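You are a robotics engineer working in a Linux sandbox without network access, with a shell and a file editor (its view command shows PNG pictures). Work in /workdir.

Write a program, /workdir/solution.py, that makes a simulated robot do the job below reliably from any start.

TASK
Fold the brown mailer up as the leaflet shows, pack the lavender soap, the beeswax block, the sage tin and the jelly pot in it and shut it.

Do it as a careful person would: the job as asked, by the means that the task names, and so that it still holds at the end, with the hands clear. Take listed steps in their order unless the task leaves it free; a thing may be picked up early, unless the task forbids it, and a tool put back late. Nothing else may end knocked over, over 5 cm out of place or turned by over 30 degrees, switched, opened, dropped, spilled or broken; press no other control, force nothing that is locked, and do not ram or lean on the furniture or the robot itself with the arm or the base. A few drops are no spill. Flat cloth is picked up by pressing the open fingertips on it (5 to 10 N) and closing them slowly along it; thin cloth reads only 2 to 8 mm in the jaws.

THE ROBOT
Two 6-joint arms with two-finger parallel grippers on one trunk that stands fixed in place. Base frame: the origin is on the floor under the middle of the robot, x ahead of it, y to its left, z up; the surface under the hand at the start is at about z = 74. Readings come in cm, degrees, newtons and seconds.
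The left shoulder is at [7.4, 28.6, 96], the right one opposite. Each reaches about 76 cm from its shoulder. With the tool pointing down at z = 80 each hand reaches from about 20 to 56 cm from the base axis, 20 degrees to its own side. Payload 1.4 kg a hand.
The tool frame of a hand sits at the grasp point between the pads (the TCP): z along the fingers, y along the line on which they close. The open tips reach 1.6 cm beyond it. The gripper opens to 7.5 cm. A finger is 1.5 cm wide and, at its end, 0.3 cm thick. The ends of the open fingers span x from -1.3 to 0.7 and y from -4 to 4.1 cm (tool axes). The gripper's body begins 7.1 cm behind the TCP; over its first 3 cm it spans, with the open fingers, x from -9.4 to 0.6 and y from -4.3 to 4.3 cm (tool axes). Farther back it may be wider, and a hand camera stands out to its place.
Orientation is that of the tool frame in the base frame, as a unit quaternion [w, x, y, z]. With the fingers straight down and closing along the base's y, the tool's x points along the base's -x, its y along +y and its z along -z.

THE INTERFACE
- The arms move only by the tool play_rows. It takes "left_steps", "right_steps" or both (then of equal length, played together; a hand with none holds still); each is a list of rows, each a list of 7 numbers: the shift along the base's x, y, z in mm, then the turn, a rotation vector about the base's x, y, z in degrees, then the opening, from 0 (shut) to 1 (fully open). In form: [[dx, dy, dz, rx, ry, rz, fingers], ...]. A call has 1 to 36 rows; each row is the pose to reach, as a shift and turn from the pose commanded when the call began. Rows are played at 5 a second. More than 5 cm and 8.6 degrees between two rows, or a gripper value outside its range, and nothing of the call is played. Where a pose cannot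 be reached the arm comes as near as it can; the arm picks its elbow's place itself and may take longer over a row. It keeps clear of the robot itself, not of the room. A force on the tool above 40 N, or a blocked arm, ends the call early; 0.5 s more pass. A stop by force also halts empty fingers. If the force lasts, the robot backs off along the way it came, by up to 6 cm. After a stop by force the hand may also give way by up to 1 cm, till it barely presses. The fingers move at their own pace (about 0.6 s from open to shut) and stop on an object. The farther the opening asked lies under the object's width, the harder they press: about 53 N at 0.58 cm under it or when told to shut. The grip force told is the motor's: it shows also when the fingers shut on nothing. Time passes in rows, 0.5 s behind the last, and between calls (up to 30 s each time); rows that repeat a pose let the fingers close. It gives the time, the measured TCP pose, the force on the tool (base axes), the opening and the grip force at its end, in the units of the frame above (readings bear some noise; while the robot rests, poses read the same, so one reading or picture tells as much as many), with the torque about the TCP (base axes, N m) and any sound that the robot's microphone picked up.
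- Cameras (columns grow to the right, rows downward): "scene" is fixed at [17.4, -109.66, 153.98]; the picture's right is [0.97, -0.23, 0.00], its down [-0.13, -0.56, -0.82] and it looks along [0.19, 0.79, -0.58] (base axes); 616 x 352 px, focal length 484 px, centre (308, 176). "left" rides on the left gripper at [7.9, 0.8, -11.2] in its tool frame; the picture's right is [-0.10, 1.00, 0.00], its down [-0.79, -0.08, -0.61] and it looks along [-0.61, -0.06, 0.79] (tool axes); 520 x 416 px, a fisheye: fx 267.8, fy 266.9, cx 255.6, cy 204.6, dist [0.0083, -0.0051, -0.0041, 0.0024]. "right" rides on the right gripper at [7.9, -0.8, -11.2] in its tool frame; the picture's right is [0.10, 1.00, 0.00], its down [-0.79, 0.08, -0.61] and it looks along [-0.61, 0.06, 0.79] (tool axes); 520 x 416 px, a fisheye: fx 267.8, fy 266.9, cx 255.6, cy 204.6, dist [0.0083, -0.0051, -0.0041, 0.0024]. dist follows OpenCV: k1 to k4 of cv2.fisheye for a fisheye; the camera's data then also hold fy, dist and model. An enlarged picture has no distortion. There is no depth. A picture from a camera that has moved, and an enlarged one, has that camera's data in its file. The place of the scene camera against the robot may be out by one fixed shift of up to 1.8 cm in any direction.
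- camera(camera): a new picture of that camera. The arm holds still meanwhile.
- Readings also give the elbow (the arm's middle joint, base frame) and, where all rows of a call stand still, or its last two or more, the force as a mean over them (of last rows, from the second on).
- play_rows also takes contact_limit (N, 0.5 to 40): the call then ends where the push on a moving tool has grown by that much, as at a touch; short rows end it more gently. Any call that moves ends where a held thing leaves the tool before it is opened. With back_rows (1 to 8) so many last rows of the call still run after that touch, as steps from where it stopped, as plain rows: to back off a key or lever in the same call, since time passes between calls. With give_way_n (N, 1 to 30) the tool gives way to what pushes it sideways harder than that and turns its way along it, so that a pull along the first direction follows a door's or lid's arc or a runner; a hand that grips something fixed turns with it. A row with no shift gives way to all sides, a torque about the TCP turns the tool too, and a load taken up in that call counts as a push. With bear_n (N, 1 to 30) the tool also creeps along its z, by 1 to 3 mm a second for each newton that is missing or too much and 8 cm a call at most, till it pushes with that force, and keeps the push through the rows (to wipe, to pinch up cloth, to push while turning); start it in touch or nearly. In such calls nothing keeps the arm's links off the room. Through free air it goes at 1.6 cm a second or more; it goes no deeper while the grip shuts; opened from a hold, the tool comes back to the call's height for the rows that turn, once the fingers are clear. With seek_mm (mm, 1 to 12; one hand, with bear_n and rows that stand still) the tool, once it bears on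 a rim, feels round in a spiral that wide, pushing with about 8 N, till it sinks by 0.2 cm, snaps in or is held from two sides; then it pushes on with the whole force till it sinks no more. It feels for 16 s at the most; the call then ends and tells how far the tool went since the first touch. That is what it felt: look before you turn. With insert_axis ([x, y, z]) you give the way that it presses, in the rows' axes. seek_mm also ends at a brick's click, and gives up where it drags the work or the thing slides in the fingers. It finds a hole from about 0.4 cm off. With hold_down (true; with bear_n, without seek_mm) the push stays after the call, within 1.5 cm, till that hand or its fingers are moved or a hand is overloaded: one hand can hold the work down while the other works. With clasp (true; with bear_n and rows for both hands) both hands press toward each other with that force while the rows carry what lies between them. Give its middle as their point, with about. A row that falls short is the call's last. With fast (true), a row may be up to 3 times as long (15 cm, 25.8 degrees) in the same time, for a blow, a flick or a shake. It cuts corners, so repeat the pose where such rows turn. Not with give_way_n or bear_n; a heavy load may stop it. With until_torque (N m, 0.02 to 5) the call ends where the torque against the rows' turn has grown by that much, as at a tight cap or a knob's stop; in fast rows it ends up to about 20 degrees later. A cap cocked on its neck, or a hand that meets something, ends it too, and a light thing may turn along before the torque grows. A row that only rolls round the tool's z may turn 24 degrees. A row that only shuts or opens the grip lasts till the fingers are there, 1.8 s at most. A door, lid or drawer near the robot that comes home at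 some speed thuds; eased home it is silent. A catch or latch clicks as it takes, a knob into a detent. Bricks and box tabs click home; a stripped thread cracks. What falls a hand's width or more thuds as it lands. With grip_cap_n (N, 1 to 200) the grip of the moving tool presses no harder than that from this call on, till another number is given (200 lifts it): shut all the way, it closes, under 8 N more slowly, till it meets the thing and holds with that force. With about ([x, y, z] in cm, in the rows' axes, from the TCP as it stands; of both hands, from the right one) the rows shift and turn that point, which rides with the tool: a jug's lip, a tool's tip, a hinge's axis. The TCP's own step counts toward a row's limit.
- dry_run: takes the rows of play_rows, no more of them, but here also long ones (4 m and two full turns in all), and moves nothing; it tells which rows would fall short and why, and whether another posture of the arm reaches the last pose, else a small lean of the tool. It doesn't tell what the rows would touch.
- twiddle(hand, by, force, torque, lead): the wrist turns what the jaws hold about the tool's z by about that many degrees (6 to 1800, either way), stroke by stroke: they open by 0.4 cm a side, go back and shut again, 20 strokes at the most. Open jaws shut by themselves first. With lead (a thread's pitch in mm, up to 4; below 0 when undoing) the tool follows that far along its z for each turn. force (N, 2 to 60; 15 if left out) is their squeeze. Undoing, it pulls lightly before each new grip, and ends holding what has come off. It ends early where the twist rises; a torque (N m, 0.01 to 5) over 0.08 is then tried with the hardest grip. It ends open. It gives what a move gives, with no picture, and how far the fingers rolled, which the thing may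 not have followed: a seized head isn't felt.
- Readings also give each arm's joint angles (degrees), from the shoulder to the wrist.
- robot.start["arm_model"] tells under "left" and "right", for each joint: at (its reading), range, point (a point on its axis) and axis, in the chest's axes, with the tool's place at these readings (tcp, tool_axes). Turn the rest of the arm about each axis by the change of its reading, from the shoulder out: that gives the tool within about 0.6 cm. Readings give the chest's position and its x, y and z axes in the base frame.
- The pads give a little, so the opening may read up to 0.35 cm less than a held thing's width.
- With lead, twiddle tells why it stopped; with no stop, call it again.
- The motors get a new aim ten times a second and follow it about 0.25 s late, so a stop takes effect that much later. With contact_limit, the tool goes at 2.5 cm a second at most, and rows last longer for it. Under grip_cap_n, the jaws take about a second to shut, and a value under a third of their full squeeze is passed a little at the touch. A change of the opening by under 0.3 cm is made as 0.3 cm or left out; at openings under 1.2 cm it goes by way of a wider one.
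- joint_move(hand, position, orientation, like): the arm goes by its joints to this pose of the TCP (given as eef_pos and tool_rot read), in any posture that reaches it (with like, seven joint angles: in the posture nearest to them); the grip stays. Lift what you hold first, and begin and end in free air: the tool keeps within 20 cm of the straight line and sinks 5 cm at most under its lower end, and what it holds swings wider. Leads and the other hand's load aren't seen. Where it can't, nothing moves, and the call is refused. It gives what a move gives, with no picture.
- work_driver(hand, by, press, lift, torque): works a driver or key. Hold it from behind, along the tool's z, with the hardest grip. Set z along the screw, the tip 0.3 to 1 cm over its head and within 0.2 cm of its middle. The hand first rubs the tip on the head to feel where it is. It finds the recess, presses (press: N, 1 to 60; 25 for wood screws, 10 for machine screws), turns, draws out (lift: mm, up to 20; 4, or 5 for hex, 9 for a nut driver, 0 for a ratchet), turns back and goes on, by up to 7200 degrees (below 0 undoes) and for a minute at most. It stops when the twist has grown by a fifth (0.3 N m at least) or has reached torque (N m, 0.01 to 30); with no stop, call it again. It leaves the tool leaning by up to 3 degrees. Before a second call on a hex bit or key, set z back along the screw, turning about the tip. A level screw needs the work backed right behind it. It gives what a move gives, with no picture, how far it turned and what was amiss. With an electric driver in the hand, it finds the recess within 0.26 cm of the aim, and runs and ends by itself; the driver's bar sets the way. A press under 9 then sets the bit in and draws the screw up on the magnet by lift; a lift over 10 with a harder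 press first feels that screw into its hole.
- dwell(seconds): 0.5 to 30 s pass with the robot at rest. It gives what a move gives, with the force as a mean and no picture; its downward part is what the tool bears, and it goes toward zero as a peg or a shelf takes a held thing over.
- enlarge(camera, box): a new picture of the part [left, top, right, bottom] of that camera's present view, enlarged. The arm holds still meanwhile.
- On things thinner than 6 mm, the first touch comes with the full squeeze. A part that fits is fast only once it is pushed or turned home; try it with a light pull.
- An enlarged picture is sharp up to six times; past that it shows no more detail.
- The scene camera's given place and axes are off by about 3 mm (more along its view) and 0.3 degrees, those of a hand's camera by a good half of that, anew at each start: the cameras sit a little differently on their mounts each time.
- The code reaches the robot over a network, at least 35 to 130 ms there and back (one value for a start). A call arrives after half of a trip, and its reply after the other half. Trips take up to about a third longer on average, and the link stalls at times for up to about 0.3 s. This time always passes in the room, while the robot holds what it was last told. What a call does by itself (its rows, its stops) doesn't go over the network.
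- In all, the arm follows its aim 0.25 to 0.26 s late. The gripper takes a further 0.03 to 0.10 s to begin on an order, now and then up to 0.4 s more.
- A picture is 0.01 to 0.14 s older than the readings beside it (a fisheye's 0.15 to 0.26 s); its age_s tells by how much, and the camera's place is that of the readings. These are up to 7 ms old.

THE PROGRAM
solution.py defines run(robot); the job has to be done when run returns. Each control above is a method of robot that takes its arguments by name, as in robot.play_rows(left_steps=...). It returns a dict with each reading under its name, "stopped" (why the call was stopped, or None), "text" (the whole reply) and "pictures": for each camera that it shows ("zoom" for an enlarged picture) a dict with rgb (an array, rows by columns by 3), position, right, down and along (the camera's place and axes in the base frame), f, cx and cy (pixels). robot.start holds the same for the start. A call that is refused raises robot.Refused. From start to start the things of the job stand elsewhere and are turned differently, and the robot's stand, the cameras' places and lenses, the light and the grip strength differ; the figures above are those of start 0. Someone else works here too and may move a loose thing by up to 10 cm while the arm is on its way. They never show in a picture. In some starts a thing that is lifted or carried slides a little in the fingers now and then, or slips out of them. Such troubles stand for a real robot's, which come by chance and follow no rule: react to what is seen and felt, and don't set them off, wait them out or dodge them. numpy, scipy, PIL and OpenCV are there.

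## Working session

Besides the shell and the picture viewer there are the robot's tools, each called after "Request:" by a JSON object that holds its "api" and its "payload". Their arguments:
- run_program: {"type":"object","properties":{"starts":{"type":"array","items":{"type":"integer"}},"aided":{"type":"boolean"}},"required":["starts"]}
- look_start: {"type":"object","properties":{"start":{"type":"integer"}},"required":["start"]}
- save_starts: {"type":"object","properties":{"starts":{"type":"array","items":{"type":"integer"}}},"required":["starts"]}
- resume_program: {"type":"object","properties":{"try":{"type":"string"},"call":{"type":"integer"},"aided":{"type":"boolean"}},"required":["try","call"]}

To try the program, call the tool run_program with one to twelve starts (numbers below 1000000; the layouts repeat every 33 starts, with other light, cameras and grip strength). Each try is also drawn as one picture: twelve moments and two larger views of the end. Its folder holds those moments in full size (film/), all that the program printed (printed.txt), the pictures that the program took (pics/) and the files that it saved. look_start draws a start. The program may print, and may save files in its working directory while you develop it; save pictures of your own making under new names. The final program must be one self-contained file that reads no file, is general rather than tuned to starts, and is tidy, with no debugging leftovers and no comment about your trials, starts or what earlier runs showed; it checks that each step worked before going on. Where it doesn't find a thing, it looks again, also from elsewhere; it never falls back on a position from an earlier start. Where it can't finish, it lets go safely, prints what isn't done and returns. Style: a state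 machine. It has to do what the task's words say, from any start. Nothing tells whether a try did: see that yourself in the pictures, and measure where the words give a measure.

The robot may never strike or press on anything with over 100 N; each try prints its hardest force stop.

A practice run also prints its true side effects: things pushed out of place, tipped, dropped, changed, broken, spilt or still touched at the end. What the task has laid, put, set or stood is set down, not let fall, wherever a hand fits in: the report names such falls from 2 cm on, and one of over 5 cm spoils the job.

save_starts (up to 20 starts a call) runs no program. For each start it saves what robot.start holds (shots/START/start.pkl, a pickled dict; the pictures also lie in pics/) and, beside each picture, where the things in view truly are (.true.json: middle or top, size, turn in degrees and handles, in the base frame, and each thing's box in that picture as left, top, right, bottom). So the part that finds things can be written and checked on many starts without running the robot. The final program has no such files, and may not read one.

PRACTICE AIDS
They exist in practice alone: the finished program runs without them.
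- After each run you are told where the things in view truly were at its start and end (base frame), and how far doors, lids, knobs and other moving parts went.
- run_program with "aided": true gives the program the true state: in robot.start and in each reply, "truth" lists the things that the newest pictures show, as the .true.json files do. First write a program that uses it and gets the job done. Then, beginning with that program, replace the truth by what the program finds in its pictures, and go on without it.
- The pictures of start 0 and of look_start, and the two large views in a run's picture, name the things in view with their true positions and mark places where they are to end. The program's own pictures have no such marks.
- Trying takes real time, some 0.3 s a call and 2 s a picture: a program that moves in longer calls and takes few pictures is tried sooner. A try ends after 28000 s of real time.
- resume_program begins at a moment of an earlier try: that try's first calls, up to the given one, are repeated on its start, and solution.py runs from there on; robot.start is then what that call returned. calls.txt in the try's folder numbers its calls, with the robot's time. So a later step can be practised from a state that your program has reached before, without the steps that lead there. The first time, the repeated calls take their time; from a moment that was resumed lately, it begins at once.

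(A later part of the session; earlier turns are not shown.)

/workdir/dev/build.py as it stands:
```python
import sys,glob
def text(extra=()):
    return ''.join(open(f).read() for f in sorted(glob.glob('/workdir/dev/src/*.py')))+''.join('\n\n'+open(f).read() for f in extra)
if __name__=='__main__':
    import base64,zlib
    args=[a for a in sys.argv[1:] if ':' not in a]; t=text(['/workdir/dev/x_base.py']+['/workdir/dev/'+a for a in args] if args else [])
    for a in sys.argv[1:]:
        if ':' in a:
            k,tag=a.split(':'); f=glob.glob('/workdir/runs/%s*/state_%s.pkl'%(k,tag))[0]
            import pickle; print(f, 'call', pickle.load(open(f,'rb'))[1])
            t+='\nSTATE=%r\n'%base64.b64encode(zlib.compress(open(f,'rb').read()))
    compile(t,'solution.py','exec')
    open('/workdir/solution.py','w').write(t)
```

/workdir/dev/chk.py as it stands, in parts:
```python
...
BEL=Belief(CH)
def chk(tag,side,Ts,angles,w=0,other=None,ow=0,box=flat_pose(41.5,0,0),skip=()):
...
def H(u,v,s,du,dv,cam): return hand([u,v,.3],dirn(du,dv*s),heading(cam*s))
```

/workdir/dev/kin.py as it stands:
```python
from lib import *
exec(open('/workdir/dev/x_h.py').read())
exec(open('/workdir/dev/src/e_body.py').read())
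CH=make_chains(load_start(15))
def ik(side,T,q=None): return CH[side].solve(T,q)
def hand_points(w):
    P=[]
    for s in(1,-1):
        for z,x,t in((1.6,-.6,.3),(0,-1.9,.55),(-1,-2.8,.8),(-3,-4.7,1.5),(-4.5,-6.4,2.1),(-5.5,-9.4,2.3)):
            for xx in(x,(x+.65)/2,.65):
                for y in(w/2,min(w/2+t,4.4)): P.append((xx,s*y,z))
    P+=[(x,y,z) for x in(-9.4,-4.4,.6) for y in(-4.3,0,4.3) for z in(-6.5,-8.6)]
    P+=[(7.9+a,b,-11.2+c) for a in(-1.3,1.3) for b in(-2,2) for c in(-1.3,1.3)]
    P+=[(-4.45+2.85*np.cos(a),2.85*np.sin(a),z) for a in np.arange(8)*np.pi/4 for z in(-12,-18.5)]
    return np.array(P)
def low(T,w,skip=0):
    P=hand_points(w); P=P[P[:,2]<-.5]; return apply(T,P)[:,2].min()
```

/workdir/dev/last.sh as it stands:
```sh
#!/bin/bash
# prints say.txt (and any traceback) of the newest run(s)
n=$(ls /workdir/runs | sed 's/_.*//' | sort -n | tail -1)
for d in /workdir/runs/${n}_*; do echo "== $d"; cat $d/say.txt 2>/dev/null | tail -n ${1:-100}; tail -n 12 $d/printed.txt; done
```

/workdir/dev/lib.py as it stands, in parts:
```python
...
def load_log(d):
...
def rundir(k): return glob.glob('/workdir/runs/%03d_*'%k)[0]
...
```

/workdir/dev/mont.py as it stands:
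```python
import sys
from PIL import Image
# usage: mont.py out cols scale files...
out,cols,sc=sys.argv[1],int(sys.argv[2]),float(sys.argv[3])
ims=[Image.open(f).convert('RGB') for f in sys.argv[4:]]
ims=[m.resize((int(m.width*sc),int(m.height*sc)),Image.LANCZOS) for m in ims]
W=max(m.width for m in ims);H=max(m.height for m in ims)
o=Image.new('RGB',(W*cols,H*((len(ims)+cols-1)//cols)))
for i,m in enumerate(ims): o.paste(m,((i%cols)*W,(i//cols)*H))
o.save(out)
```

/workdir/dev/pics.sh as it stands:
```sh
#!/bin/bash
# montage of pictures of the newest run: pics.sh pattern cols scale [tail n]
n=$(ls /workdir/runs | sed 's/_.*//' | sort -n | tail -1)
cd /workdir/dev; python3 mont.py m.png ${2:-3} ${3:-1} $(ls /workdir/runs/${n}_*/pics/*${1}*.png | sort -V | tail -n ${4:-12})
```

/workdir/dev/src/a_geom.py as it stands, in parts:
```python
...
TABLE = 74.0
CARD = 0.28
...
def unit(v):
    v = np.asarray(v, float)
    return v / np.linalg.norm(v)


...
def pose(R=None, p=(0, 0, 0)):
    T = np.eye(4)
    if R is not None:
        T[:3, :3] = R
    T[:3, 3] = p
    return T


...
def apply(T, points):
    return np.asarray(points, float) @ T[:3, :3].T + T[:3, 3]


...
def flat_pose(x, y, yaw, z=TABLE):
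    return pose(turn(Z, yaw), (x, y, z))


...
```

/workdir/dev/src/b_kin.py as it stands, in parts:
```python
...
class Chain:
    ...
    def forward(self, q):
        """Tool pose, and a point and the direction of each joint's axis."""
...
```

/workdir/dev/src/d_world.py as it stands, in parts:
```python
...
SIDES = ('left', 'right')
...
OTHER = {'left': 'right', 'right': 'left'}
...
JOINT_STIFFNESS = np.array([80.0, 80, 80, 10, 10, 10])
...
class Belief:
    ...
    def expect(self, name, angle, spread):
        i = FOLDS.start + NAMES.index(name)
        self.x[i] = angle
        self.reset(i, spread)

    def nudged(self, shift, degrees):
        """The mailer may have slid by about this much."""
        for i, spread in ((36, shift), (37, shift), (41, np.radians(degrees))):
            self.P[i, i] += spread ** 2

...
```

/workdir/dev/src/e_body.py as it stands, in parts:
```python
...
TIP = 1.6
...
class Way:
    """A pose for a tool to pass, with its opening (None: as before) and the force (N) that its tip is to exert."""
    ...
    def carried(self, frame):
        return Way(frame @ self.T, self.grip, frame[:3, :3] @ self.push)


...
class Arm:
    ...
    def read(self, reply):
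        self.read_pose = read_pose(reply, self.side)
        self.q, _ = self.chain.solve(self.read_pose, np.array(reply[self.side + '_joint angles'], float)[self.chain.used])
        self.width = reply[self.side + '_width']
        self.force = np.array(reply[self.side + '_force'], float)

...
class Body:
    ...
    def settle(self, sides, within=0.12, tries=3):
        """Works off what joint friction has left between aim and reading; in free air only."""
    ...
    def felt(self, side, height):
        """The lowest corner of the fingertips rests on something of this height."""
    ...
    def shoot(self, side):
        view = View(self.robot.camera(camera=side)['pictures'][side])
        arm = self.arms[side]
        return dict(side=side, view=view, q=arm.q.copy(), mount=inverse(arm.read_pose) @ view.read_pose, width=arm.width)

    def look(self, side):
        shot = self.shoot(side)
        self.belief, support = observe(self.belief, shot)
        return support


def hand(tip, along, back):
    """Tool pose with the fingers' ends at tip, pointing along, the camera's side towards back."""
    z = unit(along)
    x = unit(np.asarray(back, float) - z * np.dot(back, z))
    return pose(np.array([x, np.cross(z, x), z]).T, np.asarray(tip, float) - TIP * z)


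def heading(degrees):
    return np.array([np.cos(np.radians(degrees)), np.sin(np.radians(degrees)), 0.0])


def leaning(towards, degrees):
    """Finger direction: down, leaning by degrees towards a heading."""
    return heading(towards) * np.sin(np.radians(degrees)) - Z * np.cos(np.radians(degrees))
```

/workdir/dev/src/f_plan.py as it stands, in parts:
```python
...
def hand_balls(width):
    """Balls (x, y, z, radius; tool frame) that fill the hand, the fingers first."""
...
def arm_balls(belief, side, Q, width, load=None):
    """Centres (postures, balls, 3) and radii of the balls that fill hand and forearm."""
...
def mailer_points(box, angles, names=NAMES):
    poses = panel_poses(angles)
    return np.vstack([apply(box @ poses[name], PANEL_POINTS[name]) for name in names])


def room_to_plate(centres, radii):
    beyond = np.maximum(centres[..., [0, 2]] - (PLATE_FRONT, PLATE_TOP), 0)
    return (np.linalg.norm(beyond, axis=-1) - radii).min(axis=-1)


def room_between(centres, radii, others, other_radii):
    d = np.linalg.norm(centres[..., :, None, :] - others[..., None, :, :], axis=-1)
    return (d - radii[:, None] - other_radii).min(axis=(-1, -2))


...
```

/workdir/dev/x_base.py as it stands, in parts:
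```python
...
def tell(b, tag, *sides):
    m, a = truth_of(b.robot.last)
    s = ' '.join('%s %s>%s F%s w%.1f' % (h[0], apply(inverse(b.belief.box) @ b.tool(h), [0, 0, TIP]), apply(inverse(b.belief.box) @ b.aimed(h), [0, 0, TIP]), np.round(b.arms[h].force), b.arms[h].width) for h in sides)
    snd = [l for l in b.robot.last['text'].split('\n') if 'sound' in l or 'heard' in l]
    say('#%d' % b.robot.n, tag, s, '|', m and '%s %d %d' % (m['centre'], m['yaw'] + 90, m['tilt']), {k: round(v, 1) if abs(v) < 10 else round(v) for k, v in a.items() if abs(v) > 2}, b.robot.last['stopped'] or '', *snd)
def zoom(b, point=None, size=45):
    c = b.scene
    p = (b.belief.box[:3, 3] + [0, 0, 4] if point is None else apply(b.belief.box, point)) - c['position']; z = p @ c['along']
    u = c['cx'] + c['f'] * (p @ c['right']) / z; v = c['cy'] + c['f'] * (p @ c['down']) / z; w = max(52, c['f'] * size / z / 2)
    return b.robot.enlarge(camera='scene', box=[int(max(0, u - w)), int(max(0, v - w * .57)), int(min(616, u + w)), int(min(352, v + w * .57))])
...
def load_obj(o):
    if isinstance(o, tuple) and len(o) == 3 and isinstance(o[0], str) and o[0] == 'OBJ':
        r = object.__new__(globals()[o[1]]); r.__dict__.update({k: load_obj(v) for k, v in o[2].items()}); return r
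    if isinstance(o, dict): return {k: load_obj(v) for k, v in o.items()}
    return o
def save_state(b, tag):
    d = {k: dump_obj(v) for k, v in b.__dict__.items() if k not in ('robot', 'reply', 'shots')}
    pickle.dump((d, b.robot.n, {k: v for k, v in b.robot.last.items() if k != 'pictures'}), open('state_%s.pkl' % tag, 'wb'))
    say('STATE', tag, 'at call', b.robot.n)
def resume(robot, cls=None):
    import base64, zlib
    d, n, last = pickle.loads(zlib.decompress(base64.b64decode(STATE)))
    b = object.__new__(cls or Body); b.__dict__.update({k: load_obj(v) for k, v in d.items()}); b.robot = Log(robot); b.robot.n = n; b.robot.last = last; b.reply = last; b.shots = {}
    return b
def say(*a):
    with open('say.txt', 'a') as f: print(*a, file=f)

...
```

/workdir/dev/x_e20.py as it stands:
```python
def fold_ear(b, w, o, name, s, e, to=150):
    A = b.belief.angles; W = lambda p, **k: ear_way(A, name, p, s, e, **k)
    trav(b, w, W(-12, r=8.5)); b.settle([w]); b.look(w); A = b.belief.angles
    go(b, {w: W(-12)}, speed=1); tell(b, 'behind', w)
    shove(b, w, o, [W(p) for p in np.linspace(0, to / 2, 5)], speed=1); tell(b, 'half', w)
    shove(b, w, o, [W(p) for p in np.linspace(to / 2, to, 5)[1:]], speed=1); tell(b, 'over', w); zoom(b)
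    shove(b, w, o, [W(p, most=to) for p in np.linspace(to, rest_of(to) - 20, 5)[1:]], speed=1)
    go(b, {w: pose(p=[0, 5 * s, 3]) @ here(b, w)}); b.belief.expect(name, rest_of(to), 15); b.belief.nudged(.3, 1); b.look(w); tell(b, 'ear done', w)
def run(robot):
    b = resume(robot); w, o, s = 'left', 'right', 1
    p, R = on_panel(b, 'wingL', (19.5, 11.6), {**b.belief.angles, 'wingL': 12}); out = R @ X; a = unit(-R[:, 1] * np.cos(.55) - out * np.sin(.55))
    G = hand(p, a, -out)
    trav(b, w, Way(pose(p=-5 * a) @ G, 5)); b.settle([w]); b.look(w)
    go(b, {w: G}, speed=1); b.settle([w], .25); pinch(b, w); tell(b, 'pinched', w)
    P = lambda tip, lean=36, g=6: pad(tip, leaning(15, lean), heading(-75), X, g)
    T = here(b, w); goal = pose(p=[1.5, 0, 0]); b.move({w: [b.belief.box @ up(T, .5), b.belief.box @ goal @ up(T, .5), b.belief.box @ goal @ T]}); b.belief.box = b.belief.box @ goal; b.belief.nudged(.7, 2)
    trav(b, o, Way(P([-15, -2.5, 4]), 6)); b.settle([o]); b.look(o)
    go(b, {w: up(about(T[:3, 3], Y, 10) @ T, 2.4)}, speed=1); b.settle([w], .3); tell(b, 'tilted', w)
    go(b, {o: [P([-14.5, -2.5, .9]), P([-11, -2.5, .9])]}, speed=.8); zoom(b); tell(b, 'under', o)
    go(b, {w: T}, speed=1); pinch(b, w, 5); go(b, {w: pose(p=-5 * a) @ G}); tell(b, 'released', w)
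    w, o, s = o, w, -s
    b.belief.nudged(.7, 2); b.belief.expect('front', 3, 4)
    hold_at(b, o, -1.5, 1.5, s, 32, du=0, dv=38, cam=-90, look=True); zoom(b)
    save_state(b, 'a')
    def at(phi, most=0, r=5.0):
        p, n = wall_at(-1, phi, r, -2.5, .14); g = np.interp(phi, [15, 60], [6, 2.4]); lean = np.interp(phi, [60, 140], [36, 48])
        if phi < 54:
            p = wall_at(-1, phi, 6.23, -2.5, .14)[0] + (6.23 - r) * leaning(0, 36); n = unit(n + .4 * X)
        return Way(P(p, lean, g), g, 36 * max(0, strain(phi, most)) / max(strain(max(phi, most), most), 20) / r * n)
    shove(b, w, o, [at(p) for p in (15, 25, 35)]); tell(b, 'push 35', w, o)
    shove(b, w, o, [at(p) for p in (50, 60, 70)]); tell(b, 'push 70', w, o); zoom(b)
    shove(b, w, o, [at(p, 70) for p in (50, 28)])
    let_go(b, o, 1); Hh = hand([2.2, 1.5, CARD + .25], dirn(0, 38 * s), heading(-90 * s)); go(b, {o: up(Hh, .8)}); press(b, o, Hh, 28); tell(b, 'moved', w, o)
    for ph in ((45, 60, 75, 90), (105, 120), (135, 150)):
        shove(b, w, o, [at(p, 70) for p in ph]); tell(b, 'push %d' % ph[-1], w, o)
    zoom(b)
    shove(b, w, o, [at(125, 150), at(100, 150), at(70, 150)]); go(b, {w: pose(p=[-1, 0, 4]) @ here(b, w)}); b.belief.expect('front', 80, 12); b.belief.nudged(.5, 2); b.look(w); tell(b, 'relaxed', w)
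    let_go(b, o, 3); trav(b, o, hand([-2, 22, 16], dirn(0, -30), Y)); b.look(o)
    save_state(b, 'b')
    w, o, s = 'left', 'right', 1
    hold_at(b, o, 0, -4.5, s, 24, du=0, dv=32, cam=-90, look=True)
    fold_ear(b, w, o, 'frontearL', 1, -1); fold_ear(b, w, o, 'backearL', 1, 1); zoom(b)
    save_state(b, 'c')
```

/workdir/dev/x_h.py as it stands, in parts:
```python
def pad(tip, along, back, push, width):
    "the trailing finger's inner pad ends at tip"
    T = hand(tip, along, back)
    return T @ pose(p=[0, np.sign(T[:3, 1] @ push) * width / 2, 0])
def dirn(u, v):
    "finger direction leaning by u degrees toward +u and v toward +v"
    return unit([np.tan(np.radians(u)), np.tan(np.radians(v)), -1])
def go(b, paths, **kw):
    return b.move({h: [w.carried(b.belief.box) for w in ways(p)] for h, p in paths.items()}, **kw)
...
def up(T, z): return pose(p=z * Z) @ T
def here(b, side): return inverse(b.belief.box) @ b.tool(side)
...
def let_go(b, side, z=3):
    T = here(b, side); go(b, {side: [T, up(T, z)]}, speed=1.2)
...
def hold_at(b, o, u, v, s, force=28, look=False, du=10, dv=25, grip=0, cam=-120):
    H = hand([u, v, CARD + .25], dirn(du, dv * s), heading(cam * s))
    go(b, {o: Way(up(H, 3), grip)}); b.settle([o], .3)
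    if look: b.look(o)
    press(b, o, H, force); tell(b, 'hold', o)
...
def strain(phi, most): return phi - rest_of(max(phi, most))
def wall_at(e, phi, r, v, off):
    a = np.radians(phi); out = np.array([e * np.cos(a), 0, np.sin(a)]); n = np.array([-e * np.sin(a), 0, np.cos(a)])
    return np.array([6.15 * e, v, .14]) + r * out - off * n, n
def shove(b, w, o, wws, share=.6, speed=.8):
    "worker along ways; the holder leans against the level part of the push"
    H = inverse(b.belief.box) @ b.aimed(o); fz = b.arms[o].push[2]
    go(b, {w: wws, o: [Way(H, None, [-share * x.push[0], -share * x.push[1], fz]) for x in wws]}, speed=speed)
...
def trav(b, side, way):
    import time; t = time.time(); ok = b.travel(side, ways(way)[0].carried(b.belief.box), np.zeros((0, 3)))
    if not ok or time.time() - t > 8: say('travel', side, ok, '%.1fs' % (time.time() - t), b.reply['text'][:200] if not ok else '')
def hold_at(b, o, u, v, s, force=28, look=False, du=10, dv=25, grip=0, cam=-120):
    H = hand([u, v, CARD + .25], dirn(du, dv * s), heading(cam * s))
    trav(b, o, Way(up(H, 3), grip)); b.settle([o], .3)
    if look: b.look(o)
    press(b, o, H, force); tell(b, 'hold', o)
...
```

Request:
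{"api": "resume_program", "payload": {"try": "040_start15", "call": 132, "aided": true}}

```text
start 15: the program ran to its end; ended at 323 s after 73 calls; force stops 0; side effects: gift box is still touched; picture: runs/041_start15/film.png
truly, at the start (base frame, cm): brown mailer middle [34.4, 0.3, 74.1], turned -90.0 degrees; lavender soap middle [55.4, -23.8, 75.2], turned -66.0 degrees; brown mailer inside top [34.8, 0.3, 74.3], turned -90.0 degrees; beeswax block middle [42.8, 37.0, 75.0], turned -31.0 degrees; sage tin middle [64.9, 20.8, 75.2], turned 13.0 degrees; jelly pot middle [63.5, -21.9, 75.9], turned -15.0 degrees; brown mailer left outer wall middle [34.3, 13.3, 74.1], turned to 0.0 degrees (shut 90.0, open 0.0); brown mailer right outer wall middle [34.5, -12.7, 74.1], turned to 0.0 degrees (shut 90.0, open 0.0); brown mailer left wall top middle [34.3, 16.8, 74.1], turned to 0.0 degrees (shut 90.0, open 0.0); brown mailer left front ear middle [25.2, 12.5, 74.1], turned to -0.0 degrees (shut 90.0, open 0.0); brown mailer right wall top middle [34.5, -16.1, 74.1], turned to 0.0 degrees (shut 90.0, open 0.0); brown mailer right front ear middle [25.3, -12.0, 74.1], turned to -0.0 degrees (shut 90.0, open 0.0); brown mailer left inner wall middle [34.3, 20.3, 74.1], turned to 0.0 degrees (shut 90.0, open 0.0); brown mailer right inner wall middle [34.6, -19.6, 74.1], turned to 0.0 degrees (shut 90.0, open 0.0); brown mailer right back ear middle [43.7, -11.8, 74.1], turned to 0.0 degrees (shut 90.0, open 0.0); brown mailer front wall middle [25.1, 0.3, 74.1], turned to 0.0 degrees (shut 90.0, open 0.0)
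truly, at the end (base frame, cm): brown mailer middle [43.5, -1.4, 74.1], turned -84.0 degrees; lavender soap middle [55.4, -23.8, 75.2], turned -66.0 degrees; brown mailer inside top [43.9, -1.4, 74.3], turned -84.0 degrees; beeswax block middle [42.8, 37.0, 75.0], turned -31.0 degrees; sage tin middle [64.9, 20.8, 75.2], turned 13.0 degrees; jelly pot middle [63.5, -21.9, 75.9], turned -15.0 degrees; brown mailer right outer wall middle [44.7, -14.4, 74.2], turned to 0.4 degrees (shut 90.0, open 0.0); brown mailer left inner wall middle [41.5, 18.4, 74.3], turned to 1.1 degrees (shut 90.0, open 0.0); brown mailer left wall top middle [41.9, 15.0, 74.2], turned to 1.2 degrees (shut 90.0, open 0.0); brown mailer left back ear middle [47.9, 9.5, 78.1], turned to 69.6 degrees (shut 90.0, open 0.0); brown mailer back wall middle [51.2, -0.7, 76.9], turned to 58.7 degrees (shut 90.0, open 0.0); brown mailer left outer wall middle [42.2, 11.5, 74.2], turned to 0.3 degrees (shut 90.0, open 0.0); brown mailer front wall middle [34.2, -2.3, 74.2], turned to 0.8 degrees (shut 90.0, open 0.0); brown mailer right back ear middle [52.4, -12.9, 76.7], turned to -1.3 degrees (shut 90.0, open 0.0); brown mailer right front ear middle [35.5, -14.5, 74.2], turned to 1.2 degrees (shut 90.0, open 0.0); brown mailer right wall top middle [45.1, -17.8, 74.2], turned to 0.9 degrees (shut 90.0, open 0.0)
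truly, parts that move: brown mailer left outer wall turns from 90 (shut) to 0 (open) degrees: 0 at the start, 0 to 0.4 on the way, 0.3 at the end; brown mailer right outer wall turns from 90 (shut) to 0 (open) degrees: 0 at the start, -0.1 to 0.8 on the way, 0.4 at the end; brown mailer left wall top turns from 90 (shut) to 0 (open) degrees: 0 at the start, 0 to 1.3 on the way, 1.2 at the end; brown mailer left front ear turns from 90 (shut) to 0 (open) degrees: -0 at the start, -0 to -0 on the way, 0 at the end; brown mailer right wall top turns from 90 (shut) to 0 (open) degrees: 0 at the start, 0 to 0.9 on the way, 0.9 at the end; brown mailer right front ear turns from 90 (shut) to 0 (open) degrees: -0 at the start, -0 to 1.2 on the way, 1.2 at the end; brown mailer left inner wall turns from 90 (shut) to 0 (open) degrees: 0 at the start, 0 to 1.1 on the way, 1.1 at the end; brown mailer right inner wall turns from 90 (shut) to 0 (open) degrees: 0 at the start, 0 to 0.1 on the way, 0.1 at the end
```

```bash
cd /workdir/dev; ./last.sh; ./pics.sh zoom 4 0.6 8
```

```text
== /workdir/runs/041_start15
   #137 look l 0.68 [40.7 -0.8] 4.1 
#139 pinched l [ 8.8 11.6 13.3]>[ 8.8 11.5 13.2] F[1. 1. 1.] w0.2 | [40.8, -0.8, 74.2] 4 0 {'wingL': 12, 'back': 75} 
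   #143 look r 0.72 [42.2 -1.1] 3.9 
#147 tilted l [ 8.7 11.7 15.3]>[ 8.7 11.6 15.6] F[-1. -0. -2.] w0.2 | [40.3, -1.5, 75.9] 5 4 {'wingL': 10, 'back': 64} 
#149 under r [-9.4 -2.4  2.2]>[-8.6 -1.8  2.7] F[-4. -4.  2.] w6.0 | [42.2, -1.1, 75.8] 6 4 {'wingL': 9.6, 'lid': -4.4, 'back': 70} 
#152 released l [ 8.9 15.8 15.5]>[ 8.4 15.7 16. ] F[ 0. -0. -1.] w5.0 | [42.9, -1.0, 74.5] 5 3 {'wingL': 12, 'back': 74} 
travel left True 8.4s 
   #154 look l 0.43 [43.8 -1.6] 4.1 front 10~2(0)
press miss 0.23
#156 hold l [-3.3  2.3 -0.3]>[-2.3  2.   0.6] F[ 4. -6. 23.] w0.0 | [43.6, -1.5, 74.1] 6 0 {'back': 73, 'wingL': 12} 
STATE a at call 157
#158 push 35 r [-7.4 -1.4  4.4]>[-7.4 -1.4  4.4] F[-1. -1. -2.] w5.2 l [-3.6  2.3 -0.6]>[-2.4  2.   0.6] F[ 6. -6. 23.] w0.0 | [43.6, -1.5, 74.1] 6 0 {'back': 73, 'wingL': 12} 
#159 push 70 r [-7. -1.  5.]>[-7. -1.  5.] F[ 1.  0. -2.] w4.8 l [-3.6  2.3 -0.5]>[-2.4  2.   0.6] F[ 6. -6. 23.] w0.0 | [43.6, -1.5, 74.1] 6 0 {'back': 73, 'wingL': 12} 
press miss 0.12
#165 moved r [-6.6 -1.3  6. ]>[-6.5 -1.3  6. ] F[-0.  0. -2.] w4.0 l [ 1.1  1.9 -0.2]>[1.9 1.6 0.6] F[ 3. -2. 23.] w0.0 | [43.6, -1.5, 74.1] 6 0 {'back': 73, 'wingL': 12} 
#166 push 90 r [-2.5 -1.5  9.3]>[-5.4 -2.3  5.9] F[-2. -1.  2.] w2.4 l [ 0.6  1.7 -0.4]>[1.9 1.6 0.6] F[ 5. -3. 25.] w0.0 | [43.6, -1.4, 74.1] 6 0 {'back': 73, 'wingL': 12} 
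#167 push 120 r [-1.5 -2.5  7. ]>[-3.  -2.3  5.4] F[-0.  0.  0.] w2.4 l [ 0.7  1.7 -0.4]>[1.9 1.6 0.6] F[ 5. -4. 24.] w0.0 | [43.6, -1.4, 74.1] 6 0 {'back': 73, 'wingL': 12} 
#168 push 150 r [-2.1 -3.3  2.3]>[-1.1 -2.3  3.7] F[-1.  0.  2.] w2.4 l [ 0.8  1.9 -0.4]>[1.9 1.6 0.6] F[ 2. -2. 23.] w0.0 | [43.6, -1.4, 74.1] 6 0 {'back': 73} 
   #172 look r 0.44 [43.9 -1.6] 5.2 front 80~12(1)
#172 relaxed r [-6.8 -0.9 12. ]>[-7.5 -1.8 10.5] F[-1.  0. -1.] w2.4 | [43.6, -1.4, 74.1] 6 0 {'back': 73, 'wingL': 12} 
   #175 look l 0.4 [43.9 -1.4] 5.4 front 80~12(1)
STATE b at call 175
   #179 look r 0.31 [43.9 -1.4] 5.4 front 80~12(1)
press miss -0.03
#181 hold r [-1.  -5.   0.3]>[-0.6 -4.9  0.6] F[ 3.  3. 15.] w0.0 | [43.5, -1.4, 74.1] 6 0 {'back': 73, 'wingL': 12} 
   #186 look l 0.77 [43.8 -1.4] 5.5 front 80~12(1)
#187 behind l [-8.3 13.7  3. ]>[-8.4 13.7  3.1] F[-2.  2.  1.] w0.0 | [43.5, -1.4, 74.1] 6 0 {'back': 73} 
#188 half l [-2.1 10.1  4.9]>[-2.8 11.2  4.1] F[-2.  1.  0.] w0.0 | [43.5, -1.4, 74.1] 6 0 {'back': 73} 
#189 over l [-5.9  6.   3.6]>[-4.1  6.1  3.8] F[-2.  0.  0.] w0.0 | [43.5, -1.4, 74.1] 6 0 {'back': 73} 
   #193 look l 0.6 [43.7 -1.2] 4.9 front 80~12(1) frontearL 86~15(0)
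#193 ear done l [-3.  16.6  6.3]>[-3.  16.6  6.6] F[ 0. -1. -2.] w0.0 | [43.5, -1.4, 74.1] 6 0 {'back': 73} 
   #197 look l 0.54 [43.9 -1.2] 5.1 front 80~12(1) frontearL 86~15(?)
#198 behind l [ 8.5 14.8  2.3]>[ 8.3 13.6  2.9] F[ 2.  3. -1.] w0.0 | [43.5, -1.4, 74.1] 6 0 {'backearL': -5.3, 'back': 73, 'wingL': 12} 
#199 half l [ 2.5 10.5  4.2]>[ 3.2 11.1  4.3] F[ 2.  0. -1.] w0.0 | [43.5, -1.4, 74.1] 6 0 {'backearL': 77, 'back': 75, 'wingL': 12} 
#200 over l [5.3 6.2 4.5]>[4.5 6.  4. ] F[-3.  3.  2.] w0.0 | [43.5, -1.4, 74.1] 6 0 {'backearL': 136, 'back': 59, 'wingL': 12} 
   #204 look l 0.44 [43.7 -1.2] 5.1 front 80~12(1) frontearL 86~15(?) backearL 86~15(70)
#204 ear done l [ 4.3 17.   7.3]>[ 4.  16.8  7.4] F[-0.  0. -1.] w0.0 | [43.5, -1.4, 74.1] 6 0 {'backearL': 70, 'back': 59} 
STATE c at call 205
```

```bash
cd /workdir/dev; cat > tx.py <<'E'
from lib import *
L=load_log(rundir(int(sys.argv[1])))
for e in L:
    t=e['r'].get('text','')
    if e['name']=='play_rows' and (e['r']['stopped'] or 'reach' in t or 'sound' in t or 'heard' in t or e['n'] in map(int,sys.argv[2:])): print(e['n'],len(e['kw'].get('left_steps',e['kw'].get('right_steps'))),' '.join(l for l in t.split('\n') if not re.match(r'(left|right|chest|time)[_ :]\w*(pos|rot|force|torque|width|joint|elbow|axes| )',l) or 'hand' in l)[:420])
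E
python3 tx.py 41
```

```text
158 8 right hand out of reach, approached as far as the arm can: row 6 (row 6: the arm would meet the other arm; short by 0.7 cm and 1.0 degrees)
159 8 right hand out of reach, approached as far as the arm can: row 1 (row 1: the arm would meet the other arm; short by 0.9 cm and 1.0 degrees)
161 7 right hand out of reach, approached as far as the arm can: row 2 (row 2: the arm would meet the other arm; short by 0.3 cm and 0.0 degrees)
```

View /workdir/dev/m.png

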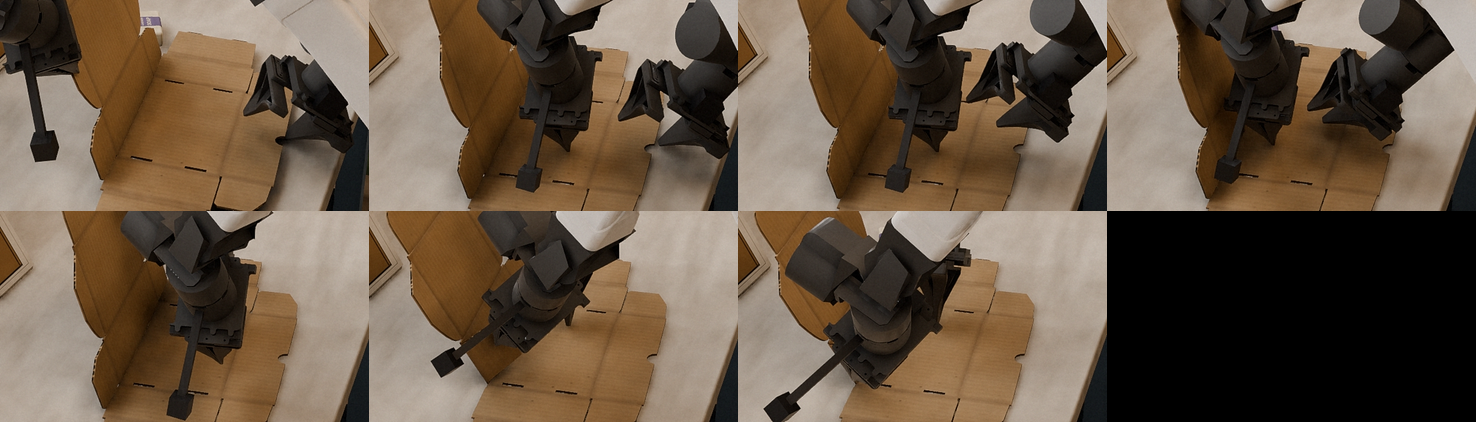

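```bash
cd /workdir/dev; cat > k4.py <<'E'
from chk import *
L={e['n']:e for e in load_log(rundir(41))}
exec(open('x_base.py').read())
st=pickle.load(open(rundir(41)+'/state_a.pkl','rb'))[0]; arms=load_obj(st['arms'])
e=L[158]; cmd={s:arms[s].command for s in SIDES}
def rowpose(T,r): return pose(cv2.Rodrigues(np.radians(r[3:6]))[0]@T[:3,:3],T[:3,3]+np.array(r[:3])/10)
def bl(s,T,w): 
    c,r=arm_balls(BEL,s,ik(s,T)[0],w); return c[0],r
for i,(l,r) in enumerate(zip(e['kw']['left_steps'],e['kw']['right_steps'])):
    Tl,Tr=rowpose(cmd['left'],l),rowpose(cmd['right'],r)
    a=bl('right',Tr,r[6]*7.5); out=[]
    for T in (Tl,rp(L[157]['r'],'left') if 157 in L and 'left_eef_pos' in L[157]['r'] else rp(L[156]['r'],'left')):
        o=bl('left',T,0); d=np.linalg.norm(a[0][:,None]-o[0],axis=-1)-a[1][:,None]-o[1]; out.append((round(d.min(),1),np.unravel_index(d.argmin(),d.shape)))
    print(i+1,Tl[:3,3],Tr[:3,3],out)
print(len(hand_balls(0)[0]),hand_balls(0)[1],rp(L[156]['r'],'left')[:3,3],rp(L[158]['r'],'right')[:3,3])
E
python3 k4.py
```

```text
1 [28.9 11.2 68. ] [32.6 -1.8 78.6] [(np.float64(3.5), (np.int64(17), np.int64(44))), (np.float64(1.9), (np.int64(13), np.int64(52)))]
2 [28.6 11.3 68. ] [33.3 -1.8 79.1] [(np.float64(3.1), (np.int64(17), np.int64(44))), (np.float64(1.3), (np.int64(13), np.int64(52)))]
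3 [28.3 11.3 68.1] [34.  -1.8 79.6] [(np.float64(2.8), (np.int64(17), np.int64(44))), (np.float64(0.6), (np.int64(13), np.int64(52)))]
4 [27.9 11.4 68.1] [34.7 -1.7 80.1] [(np.float64(2.8), (np.int64(17), np.int64(44))), (np.float64(-0.1), (np.int64(3), np.int64(30)))]
5 [27.6 11.4 68.1] [35.1 -1.7 81.1] [(np.float64(2.2), (np.int64(43), np.int64(72))), (np.float64(-0.4), (np.int64(2), np.int64(31)))]
6 [27.3 11.5 68.2] [35.4 -1.7 82.2] [(np.float64(1.6), (np.int64(43), np.int64(72))), (np.float64(-0.6), (np.int64(13), np.int64(48)))]
7 [27.  11.5 68.2] [35.9 -1.4 83.3] [(np.float64(0.9), (np.int64(43), np.int64(72))), (np.float64(-1.1), (np.int64(2), np.int64(42)))]
8 [26.7 11.5 68.3] [36.3 -1.2 84.1] [(np.float64(0.4), (np.int64(43), np.int64(72))), (np.float64(-1.6), (np.int64(11), np.int64(44)))]
67 44 [39.4  0.6 75.8] [34.2 -2.2 80.1]
```

```bash
cd /workdir/dev; cat >> chk.py <<'E'
def cmdq(side,way,box,q=None):
    w=way.carried(box); q,m=ik(side,w.T,q); T,points,axes=CH[side].forward(q)
    return q,q+np.degrees(np.cross(axes,apply(T,TIP*Z)-points)@w.push/100/JOINT_STIFFNESS),m
def duo(ws,wway,hway,box,share=.6):
    "clearance actual / commanded-commanded / commanded-actual, plate (commanded), ik"
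    out=[]; q=None
    for w in wway:
        q,qc,m=cmdq(ws,w,box,q); h,hc,mh=cmdq(OTHER[ws],Way(hway.T,0,[-share*w.push[0],-share*w.push[1],hway.push[2]]),box)
        B=lambda s,q,g:(lambda c,r:(c[0],r))(*arm_balls(BEL,s,q,g or 0))
        a,ac,o,oc=B(ws,q,w.grip),B(ws,qc,w.grip),B(OTHER[ws],h,hway.grip),B(OTHER[ws],hc,hway.grip)
        out.append((room_between(*a,*o),room_between(*ac,*oc),room_between(*ac,*o),room_to_plate(*ac),min(m,mh)))
    return np.min(out,axis=0)
E
cat > k3.py <<'E'
from chk import *
import itertools
B=flat_pose(43.5,0,0)
def at(phi,v,le,hd,most=0,r=5):
    p,n=wall_at(-1,phi,r,v,.14); g=np.interp(phi,[20,45],[5.5,2.4]); lean=np.interp(phi,[60,140],[le,48])
    if phi<90-le: p=wall_at(-1,phi,6.23,v,.14)[0]+np.interp(phi,[20,46],[3,1.3])*leaning(0,le); n=unit(n+.4*X)
    return Way(pad(p,leaning(hd,lean),heading(-90+hd),X,g),g,36/r*n*(1 if not most else strain(phi,most)/strain(max(phi,most),most)))
for stage,hu,phs,most,F in((1,-1.5,(20,30,45,60,70),0,28),(2,2,(50,75,100,125,150),70,24)):
  R=[]
  for hv,dv,cam,v,hd in itertools.product((1,3.5),(5,20),(90,115,135),(-4,),(0,15)):
    Hh=Way(H(hu,hv,-1,0,dv,-cam),0,-F*Z); d=duo('right',[at(p,v,43,hd,most) for p in phs],Hh,B)
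    c,r=arm_balls(BEL,'left',ik('left',B@Hh.T)[0],0); lid=(cKDTree(mailer_points(B,{'back':75},['back','lid','tuck','wingL','backearL'])).query(c[0])[0]-r).min()
    print(stage,hv,dv,cam,v,hd,np.round(d,1),'lid %.1f'%lid)
E
python3 k3.py
```

```text
1 1 5 90 -4 0 [ 1.6 -1.9 -1.3  4.8 38. ] lid 4.4
1 1 5 90 -4 15 [ 1.7 -2.  -0.8  4.  38. ] lid 4.4
1 1 5 115 -4 0 [ 2.3 -1.2 -0.5  4.8 35. ] lid 2.5
1 1 5 115 -4 15 [ 2.9 -1.3 -0.6  4.  35. ] lid 2.5
1 1 5 135 -4 0 [ 1.4 -0.9 -0.2  4.8 33.8] lid 0.8
1 1 5 135 -4 15 [ 3.2  0.2 -0.1  4.  33.8] lid 0.8
1 1 20 90 -4 0 [ 2.  -1.1 -0.7  4.8 51. ] lid 4.4
1 1 20 90 -4 15 [ 2.4  0.4 -0.9  4.  40. ] lid 4.4
1 1 20 115 -4 0 [ 3.4  0.   0.9  4.8 51. ] lid 2.4
1 1 20 115 -4 15 [ 4.2  1.1  0.7  4.  40. ] lid 2.4
1 1 20 135 -4 0 [ 3.8  0.9  1.3  4.8 51. ] lid 0.8
1 1 20 135 -4 15 [ 4.5  2.7  1.3  4.  40. ] lid 0.8
1 3.5 5 90 -4 0 [ 1.7 -0.8 -1.   4.8 41.3] lid 4.2
1 3.5 5 90 -4 15 [ 1.7 -0.5 -0.7  4.  40. ] lid 4.2
1 3.5 5 115 -4 0 [ 3.4  0.2  0.5  4.8 38.7] lid 2.3
1 3.5 5 115 -4 15 [ 4.   0.6  0.3  4.  38.7] lid 2.3
1 3.5 5 135 -4 0 [ 3.5  0.6  1.3  4.8 37.5] lid 0.8
1 3.5 5 135 -4 15 [ 4.4  1.7  1.3  4.  37.5] lid 0.8
1 3.5 20 90 -4 0 [ 2.4 -0.3 -0.7  4.8 51. ] lid 4.3
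1 3.5 20 90 -4 15 [ 3.   1.2 -0.7  4.  40. ] lid 4.3
1 3.5 20 115 -4 0 [ 4.1  1.3  2.1  4.8 51. ] lid 2.2
1 3.5 20 115 -4 15 [ 5.4  2.7  2.1  4.  40. ] lid 2.2
1 3.5 20 135 -4 0 [ 4.8  2.4  2.9  4.8 51. ] lid 0.8
1 3.5 20 135 -4 15 [ 5.7  4.2  3.   4.  40. ] lid 0.8
2 1 5 90 -4 0 [ 0.5 -1.9 -0.   4.4 30.5] lid 0.8
2 1 5 90 -4 15 [ 0.6 -1.1 -0.4  3.8 30.5] lid 0.8
2 1 5 115 -4 0 [ 0.9 -1.2  1.2  4.4 26.1] lid -1.0
2 1 5 115 -4 15 [ 1.8  0.   1.2  3.8 26.1] lid -1.0
2 1 5 135 -4 0 [ 0.6 -0.9  0.9  4.4 23.8] lid -2.4
2 1 5 135 -4 15 [ 2.3  0.2  1.8  3.8 23.8] lid -2.4
2 1 20 90 -4 0 [ 0.6 -1.6  0.8  4.4 49.2] lid 0.9
2 1 20 90 -4 15 [ 1.5  0.3  1.   3.8 40.3] lid 0.9
2 1 20 115 -4 0 [ 1.2  0.8  2.1  4.4 45.6] lid -1.1
2 1 20 115 -4 15 [ 2.7  1.2  2.9  3.8 40.3] lid -1.1
2 1 20 135 -4 0 [ 1.9  2.2  2.4  4.4 44. ] lid -2.5
2 1 20 135 -4 15 [ 3.1  3.5  3.7  3.8 40.3] lid -2.5
2 3.5 5 90 -4 0 [ 0.6 -1.4  0.2  4.4 34.7] lid 0.7
2 3.5 5 90 -4 15 [ 0.7 -0.4 -0.2  3.8 34.7] lid 0.7
2 3.5 5 115 -4 0 [ 1.2  0.2  2.1  4.4 31. ] lid -1.2
2 3.5 5 115 -4 15 [ 2.7  0.3  2.4  3.8 31. ] lid -1.2
2 3.5 5 135 -4 0 [ 1.9  0.9  2.4  4.4 29.2] lid -2.5
2 3.5 5 135 -4 15 [ 3.   2.5  3.6  3.8 29.2] lid -2.5
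2 3.5 20 90 -4 0 [ 0.9 -0.6  1.1  4.4 51. ] lid 0.7
2 3.5 20 90 -4 15 [ 2.   1.8  1.5  3.8 40.3] lid 0.7
2 3.5 20 115 -4 0 [ 1.9  1.9  2.5  4.4 47.6] lid -1.3
2 3.5 20 115 -4 15 [ 4.   2.7  4.1  3.8 40.3] lid -1.3
2 3.5 20 135 -4 0 [ 2.7  3.8  3.2  4.4 45.9] lid -2.6
2 3.5 20 135 -4 15 [ 4.2  5.3  5.1  3.8 40.3] lid -2.6
```

```bash
cd /workdir/dev
python3 - <<'E'
t=open('/workdir/dev/x_e20.py').read()
open('/workdir/dev/x_h.py','a').write(t[:t.index('def run')])
open('/workdir/dev/x_e21.py','w').write('''def run(robot):
    b = resume(robot); w, o, s = 'left', 'right', 1
    T = here(b, w); b.belief.expect('back', 75, 1)
    trav(b, o, hand([-6, -22, 14], dirn(5, 25), heading(-150)))
    P = lambda tip, lean=43, g=7.5: pad(tip, leaning(15, lean), heading(-75), X, g)
    K = lambda phi, r=9: hand(wall_at(1, phi, r, 4, -.45)[0], dirn(35, -10), Y)
    trav(b, w, Way(K(92), 0)); b.settle([w], .3)
    trav(b, o, Way(P([-14.5, -4, 2]), 7.5)); b.settle([o]); b.look(o)
    go(b, {o: P([-14, -4, -.4])}, speed=.6); go(b, {o: Way(P([-14, -4, 0]), None, -6 * Z)}, leading=0); say('felt', b.felt(o, TABLE)); go(b, {o: P([-14, -4, .8])})
    go(b, {w: [K(p) for p in (75, 65, 55, 46)]}, speed=.8); b.settle([w], .3); tell(b, 'rocked', w); zoom(b)
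    go(b, {o: P([-9.2, -4, .6])}, speed=.8); tell(b, 'under', o); zoom(b); b.shoot(o)
    go(b, {w: [K(p) for p in (55, 65, 75, 90)]}, speed=.8); tell(b, 'released', w, o)
    w, o, s = o, w, -s
    Hh = hand([.8, 3.5, CARD + .25], dirn(3, -21), heading(125))
    go(b, {o: [up(Hh, 3), up(Hh, 1)]}, speed=1.5); b.settle([o], .3); go(b, {o: Way(Hh, None, -28 * Z)}); tell(b, 'held', o, w); zoom(b)
    save_state(b, 'a')
    def at(phi, most=0, r=5.0):
        p, n = wall_at(-1, phi, r, -4, .14); g = np.interp(phi, [25, 50], [6, 2.4]); lean = np.interp(phi, [60, 140], [43, 48])
        if phi < 47: p = wall_at(-1, phi, 6.23, -4, .14)[0] + np.interp(phi, [20, 47], [3, 1.23]) * leaning(0, 43); n = unit(n + .4 * X)
        return Way(P(p, lean, g), g, 33 * max(0, strain(phi, most)) / max(strain(max(phi, most), most), 14) / r * n)
    for ph in ((35, 45), (60, 75), (90, 105), (120, 135), (150,)):
        shove(b, w, o, [at(p) for p in ph]); tell(b, 'push %d' % ph[-1], w, o); zoom(b)
    shove(b, w, o, [at(125, 150), at(100, 150), at(72, 150)]); go(b, {w: pose(p=[-2, 0, 3]) @ here(b, w)}); b.belief.expect('front', 80, 12); b.belief.nudged(.7, 3); b.look(w); tell(b, 'relaxed', w)
    let_go(b, o, 3); trav(b, o, hand([-2, 22, 16], dirn(0, -30), Y)); b.belief.expect('back', 70, 8); b.look(o)
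    save_state(b, 'b')
    w, o, s = 'left', 'right', 1
    hold_at(b, o, 0, -4.5, s, 24, du=0, dv=28, cam=-90, look=True)
    fold_ear(b, w, o, 'frontearL', 1, -1); fold_ear(b, w, o, 'backearL', 1, 1); zoom(b)
    save_state(b, 'c')
''')
E
python3 build.py x_h.py x_e21.py 040:a
cat > k3.py <<'E'
from chk import *
B=flat_pose(40.8,-.8,4)
K = lambda phi, r=9: hand(wall_at(1, phi, r, 4, -.45)[0], dirn(35, -10), Y)
P = lambda tip, lean=43, g=7.5: pad(tip, leaning(15, lean), heading(-75), X, g)
chk('rock','left',[K(p) for p in (92,75,46)],[{'back':min(p,75)} for p in (92,75,46)],0,P([-9.2,-4,.6]),7.5,box=B)
chk('pad','right',[P([-14.5,-4,2]),P([-14,-4,0]),P([-9.2,-4,.6])],{},7.5,box=B)
E
python3 k3.py
```

```text
/workdir/runs/040_start15/state_a.pkl call 132
rock           ik [68 66 63] j6 plate 17.6 table 7.7 hands 5.6 {'lid': 0.2}
pad            ik [30 30 35] j3 plate -2.5 table 1.7 hands [] {'front': 0.2}
```

```bash
cd /workdir/dev; sed -i 's/P(\[-14.5, -4, 2\])/P([-13.6, -4, 2], 38)/; s/P(\[-14, -4, \([-.0-9]*\)\])/P([-13.5, -4, \1], 38)/g' x_e21.py; grep -n "P(\[" x_e21.py | cut -c1-200; python3 build.py x_h.py x_e21.py 040:a
```

```text
8:    trav(b, o, Way(P([-13.6, -4, 2], 38), 7.5)); b.settle([o]); b.look(o)
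9:    go(b, {o: P([-13.5, -4, -.4], 38)}, speed=.6); go(b, {o: Way(P([-13.5, -4, 0], 38), None, -6 * Z)}, leading=0); say('felt', b.felt(o, TABLE)); go(b, {o: P([-13.5, -4, .8], 38)})
11:    go(b, {o: P([-9.2, -4, .6])}, speed=.8); tell(b, 'under', o); zoom(b); b.shoot(o)
/workdir/runs/040_start15/state_a.pkl call 132
```

Request:
{"api": "resume_program", "payload": {"try": "040_start15", "call": 132, "aided": true}}

```text
start 15: the program ran to its end; ended at 312 s after 67 calls; force stops 1, the hardest at 48 N; side effects: gift box is still touched; picture: runs/042_start15/film.png
truly, at the start (base frame, cm): brown mailer middle [34.4, 0.3, 74.1], turned -90.0 degrees; lavender soap middle [55.4, -23.8, 75.2], turned -66.0 degrees; brown mailer inside top [34.8, 0.3, 74.3], turned -90.0 degrees; beeswax block middle [42.8, 37.0, 75.0], turned -31.0 degrees; sage tin middle [64.9, 20.8, 75.2], turned 13.0 degrees; jelly pot middle [63.5, -21.9, 75.9], turned -15.0 degrees; brown mailer left outer wall middle [34.3, 13.3, 74.1], turned to 0.0 degrees (shut 90.0, open 0.0); brown mailer right outer wall middle [34.5, -12.7, 74.1], turned to 0.0 degrees (shut 90.0, open 0.0); brown mailer left wall top middle [34.3, 16.8, 74.1], turned to 0.0 degrees (shut 90.0, open 0.0); brown mailer left front ear middle [25.2, 12.5, 74.1], turned to -0.0 degrees (shut 90.0, open 0.0); brown mailer right wall top middle [34.5, -16.1, 74.1], turned to 0.0 degrees (shut 90.0, open 0.0); brown mailer right front ear middle [25.3, -12.0, 74.1], turned to -0.0 degrees (shut 90.0, open 0.0); brown mailer left inner wall middle [34.3, 20.3, 74.1], turned to 0.0 degrees (shut 90.0, open 0.0); brown mailer right inner wall middle [34.6, -19.6, 74.1], turned to 0.0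 degrees (shut 90.0, open 0.0); brown mailer right back ear middle [43.7, -11.8, 74.1], turned to 0.0 degrees (shut 90.0, open 0.0); brown mailer front wall middle [25.1, 0.3, 74.1], turned to 0.0 degrees (shut 90.0, open 0.0)
truly, at the end (base frame, cm): brown mailer middle [41.1, -0.5, 74.1], turned -88.0 degrees; brown mailer inside top [41.5, -0.5, 74.3], turned -88.0 degrees; beeswax block middle [42.8, 37.0, 75.0], turned -31.0 degrees; sage tin middle [64.9, 20.8, 75.2], turned 13.0 degrees; jelly pot middle [63.5, -21.9, 75.9], turned -15.0 degrees; brown mailer right outer wall middle [41.5, -13.5, 74.2], turned to 0.0 degrees (shut 90.0, open 0.0); brown mailer front wall middle [31.8, -0.9, 74.2], turned to 0.0 degrees (shut 90.0, open 0.0); brown mailer back wall middle [48.7, -0.3, 76.9], turned to 62.1 degrees (shut 90.0, open 0.0); brown mailer left back ear middle [46.0, 10.3, 78.0], turned to 65.5 degrees (shut 90.0, open 0.0); brown mailer left inner wall middle [40.3, 19.3, 74.3], turned to 1.0 degrees (shut 90.0, open 0.0); brown mailer right front ear middle [32.4, -13.1, 74.2], turned to 1.1 degrees (shut 90.0, open 0.0); brown mailer left wall top middle [40.5, 15.9, 74.2], turned to 1.2 degrees (shut 90.0, open 0.0); brown mailer right back ear middle [49.1, -12.5, 76.8], turned to -1.3 degrees (shut 90.0, open 0.0); brown mailer right wall top middle [41.7, -17.0, 74.2], turned to 0.9 degrees (shut 90.0, open 0.0); brown mailer left lid wing middle [51.9, 10.8, 85.4], turned to 16.9 degrees (shut 90.0, open 0.0); brown mailer left outer wall middle [40.6, 12.4, 74.2], turned to 0.0 degrees (shut 90.0, open 0.0)
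truly, parts that move: brown mailer left outer wall turns from 90 (shut) to 0 (open) degrees: 0 at the start, 0 to 0 on the way, 0 at the end; brown mailer right outer wall turns from 90 (shut) to 0 (open) degrees: 0 at the start, 0 to 0 on the way, 0 at the end; brown mailer left wall top turns from 90 (shut) to 0 (open) degrees: 0 at the start, 0 to 1.3 on the way, 1.2 at the end; brown mailer left front ear turns from 90 (shut) to 0 (open) degrees: -0 at the start, -0 to -0 on the way, -0 at the end; brown mailer right wall top turns from 90 (shut) to 0 (open) degrees: 0 at the start, 0 to 0.9 on the way, 0.9 at the end; brown mailer right front ear turns from 90 (shut) to 0 (open) degrees: -0 at the start, -0 to 1.2 on the way, 1.1 at the end; brown mailer left inner wall turns from 90 (shut) to 0 (open) degrees: 0 at the start, 0 to 1.1 on the way, 1 at the end; brown mailer right inner wall turns from 90 (shut) to 0 (open) degrees: 0 at the start, 0 to 0 on the way, 0 at the end
```

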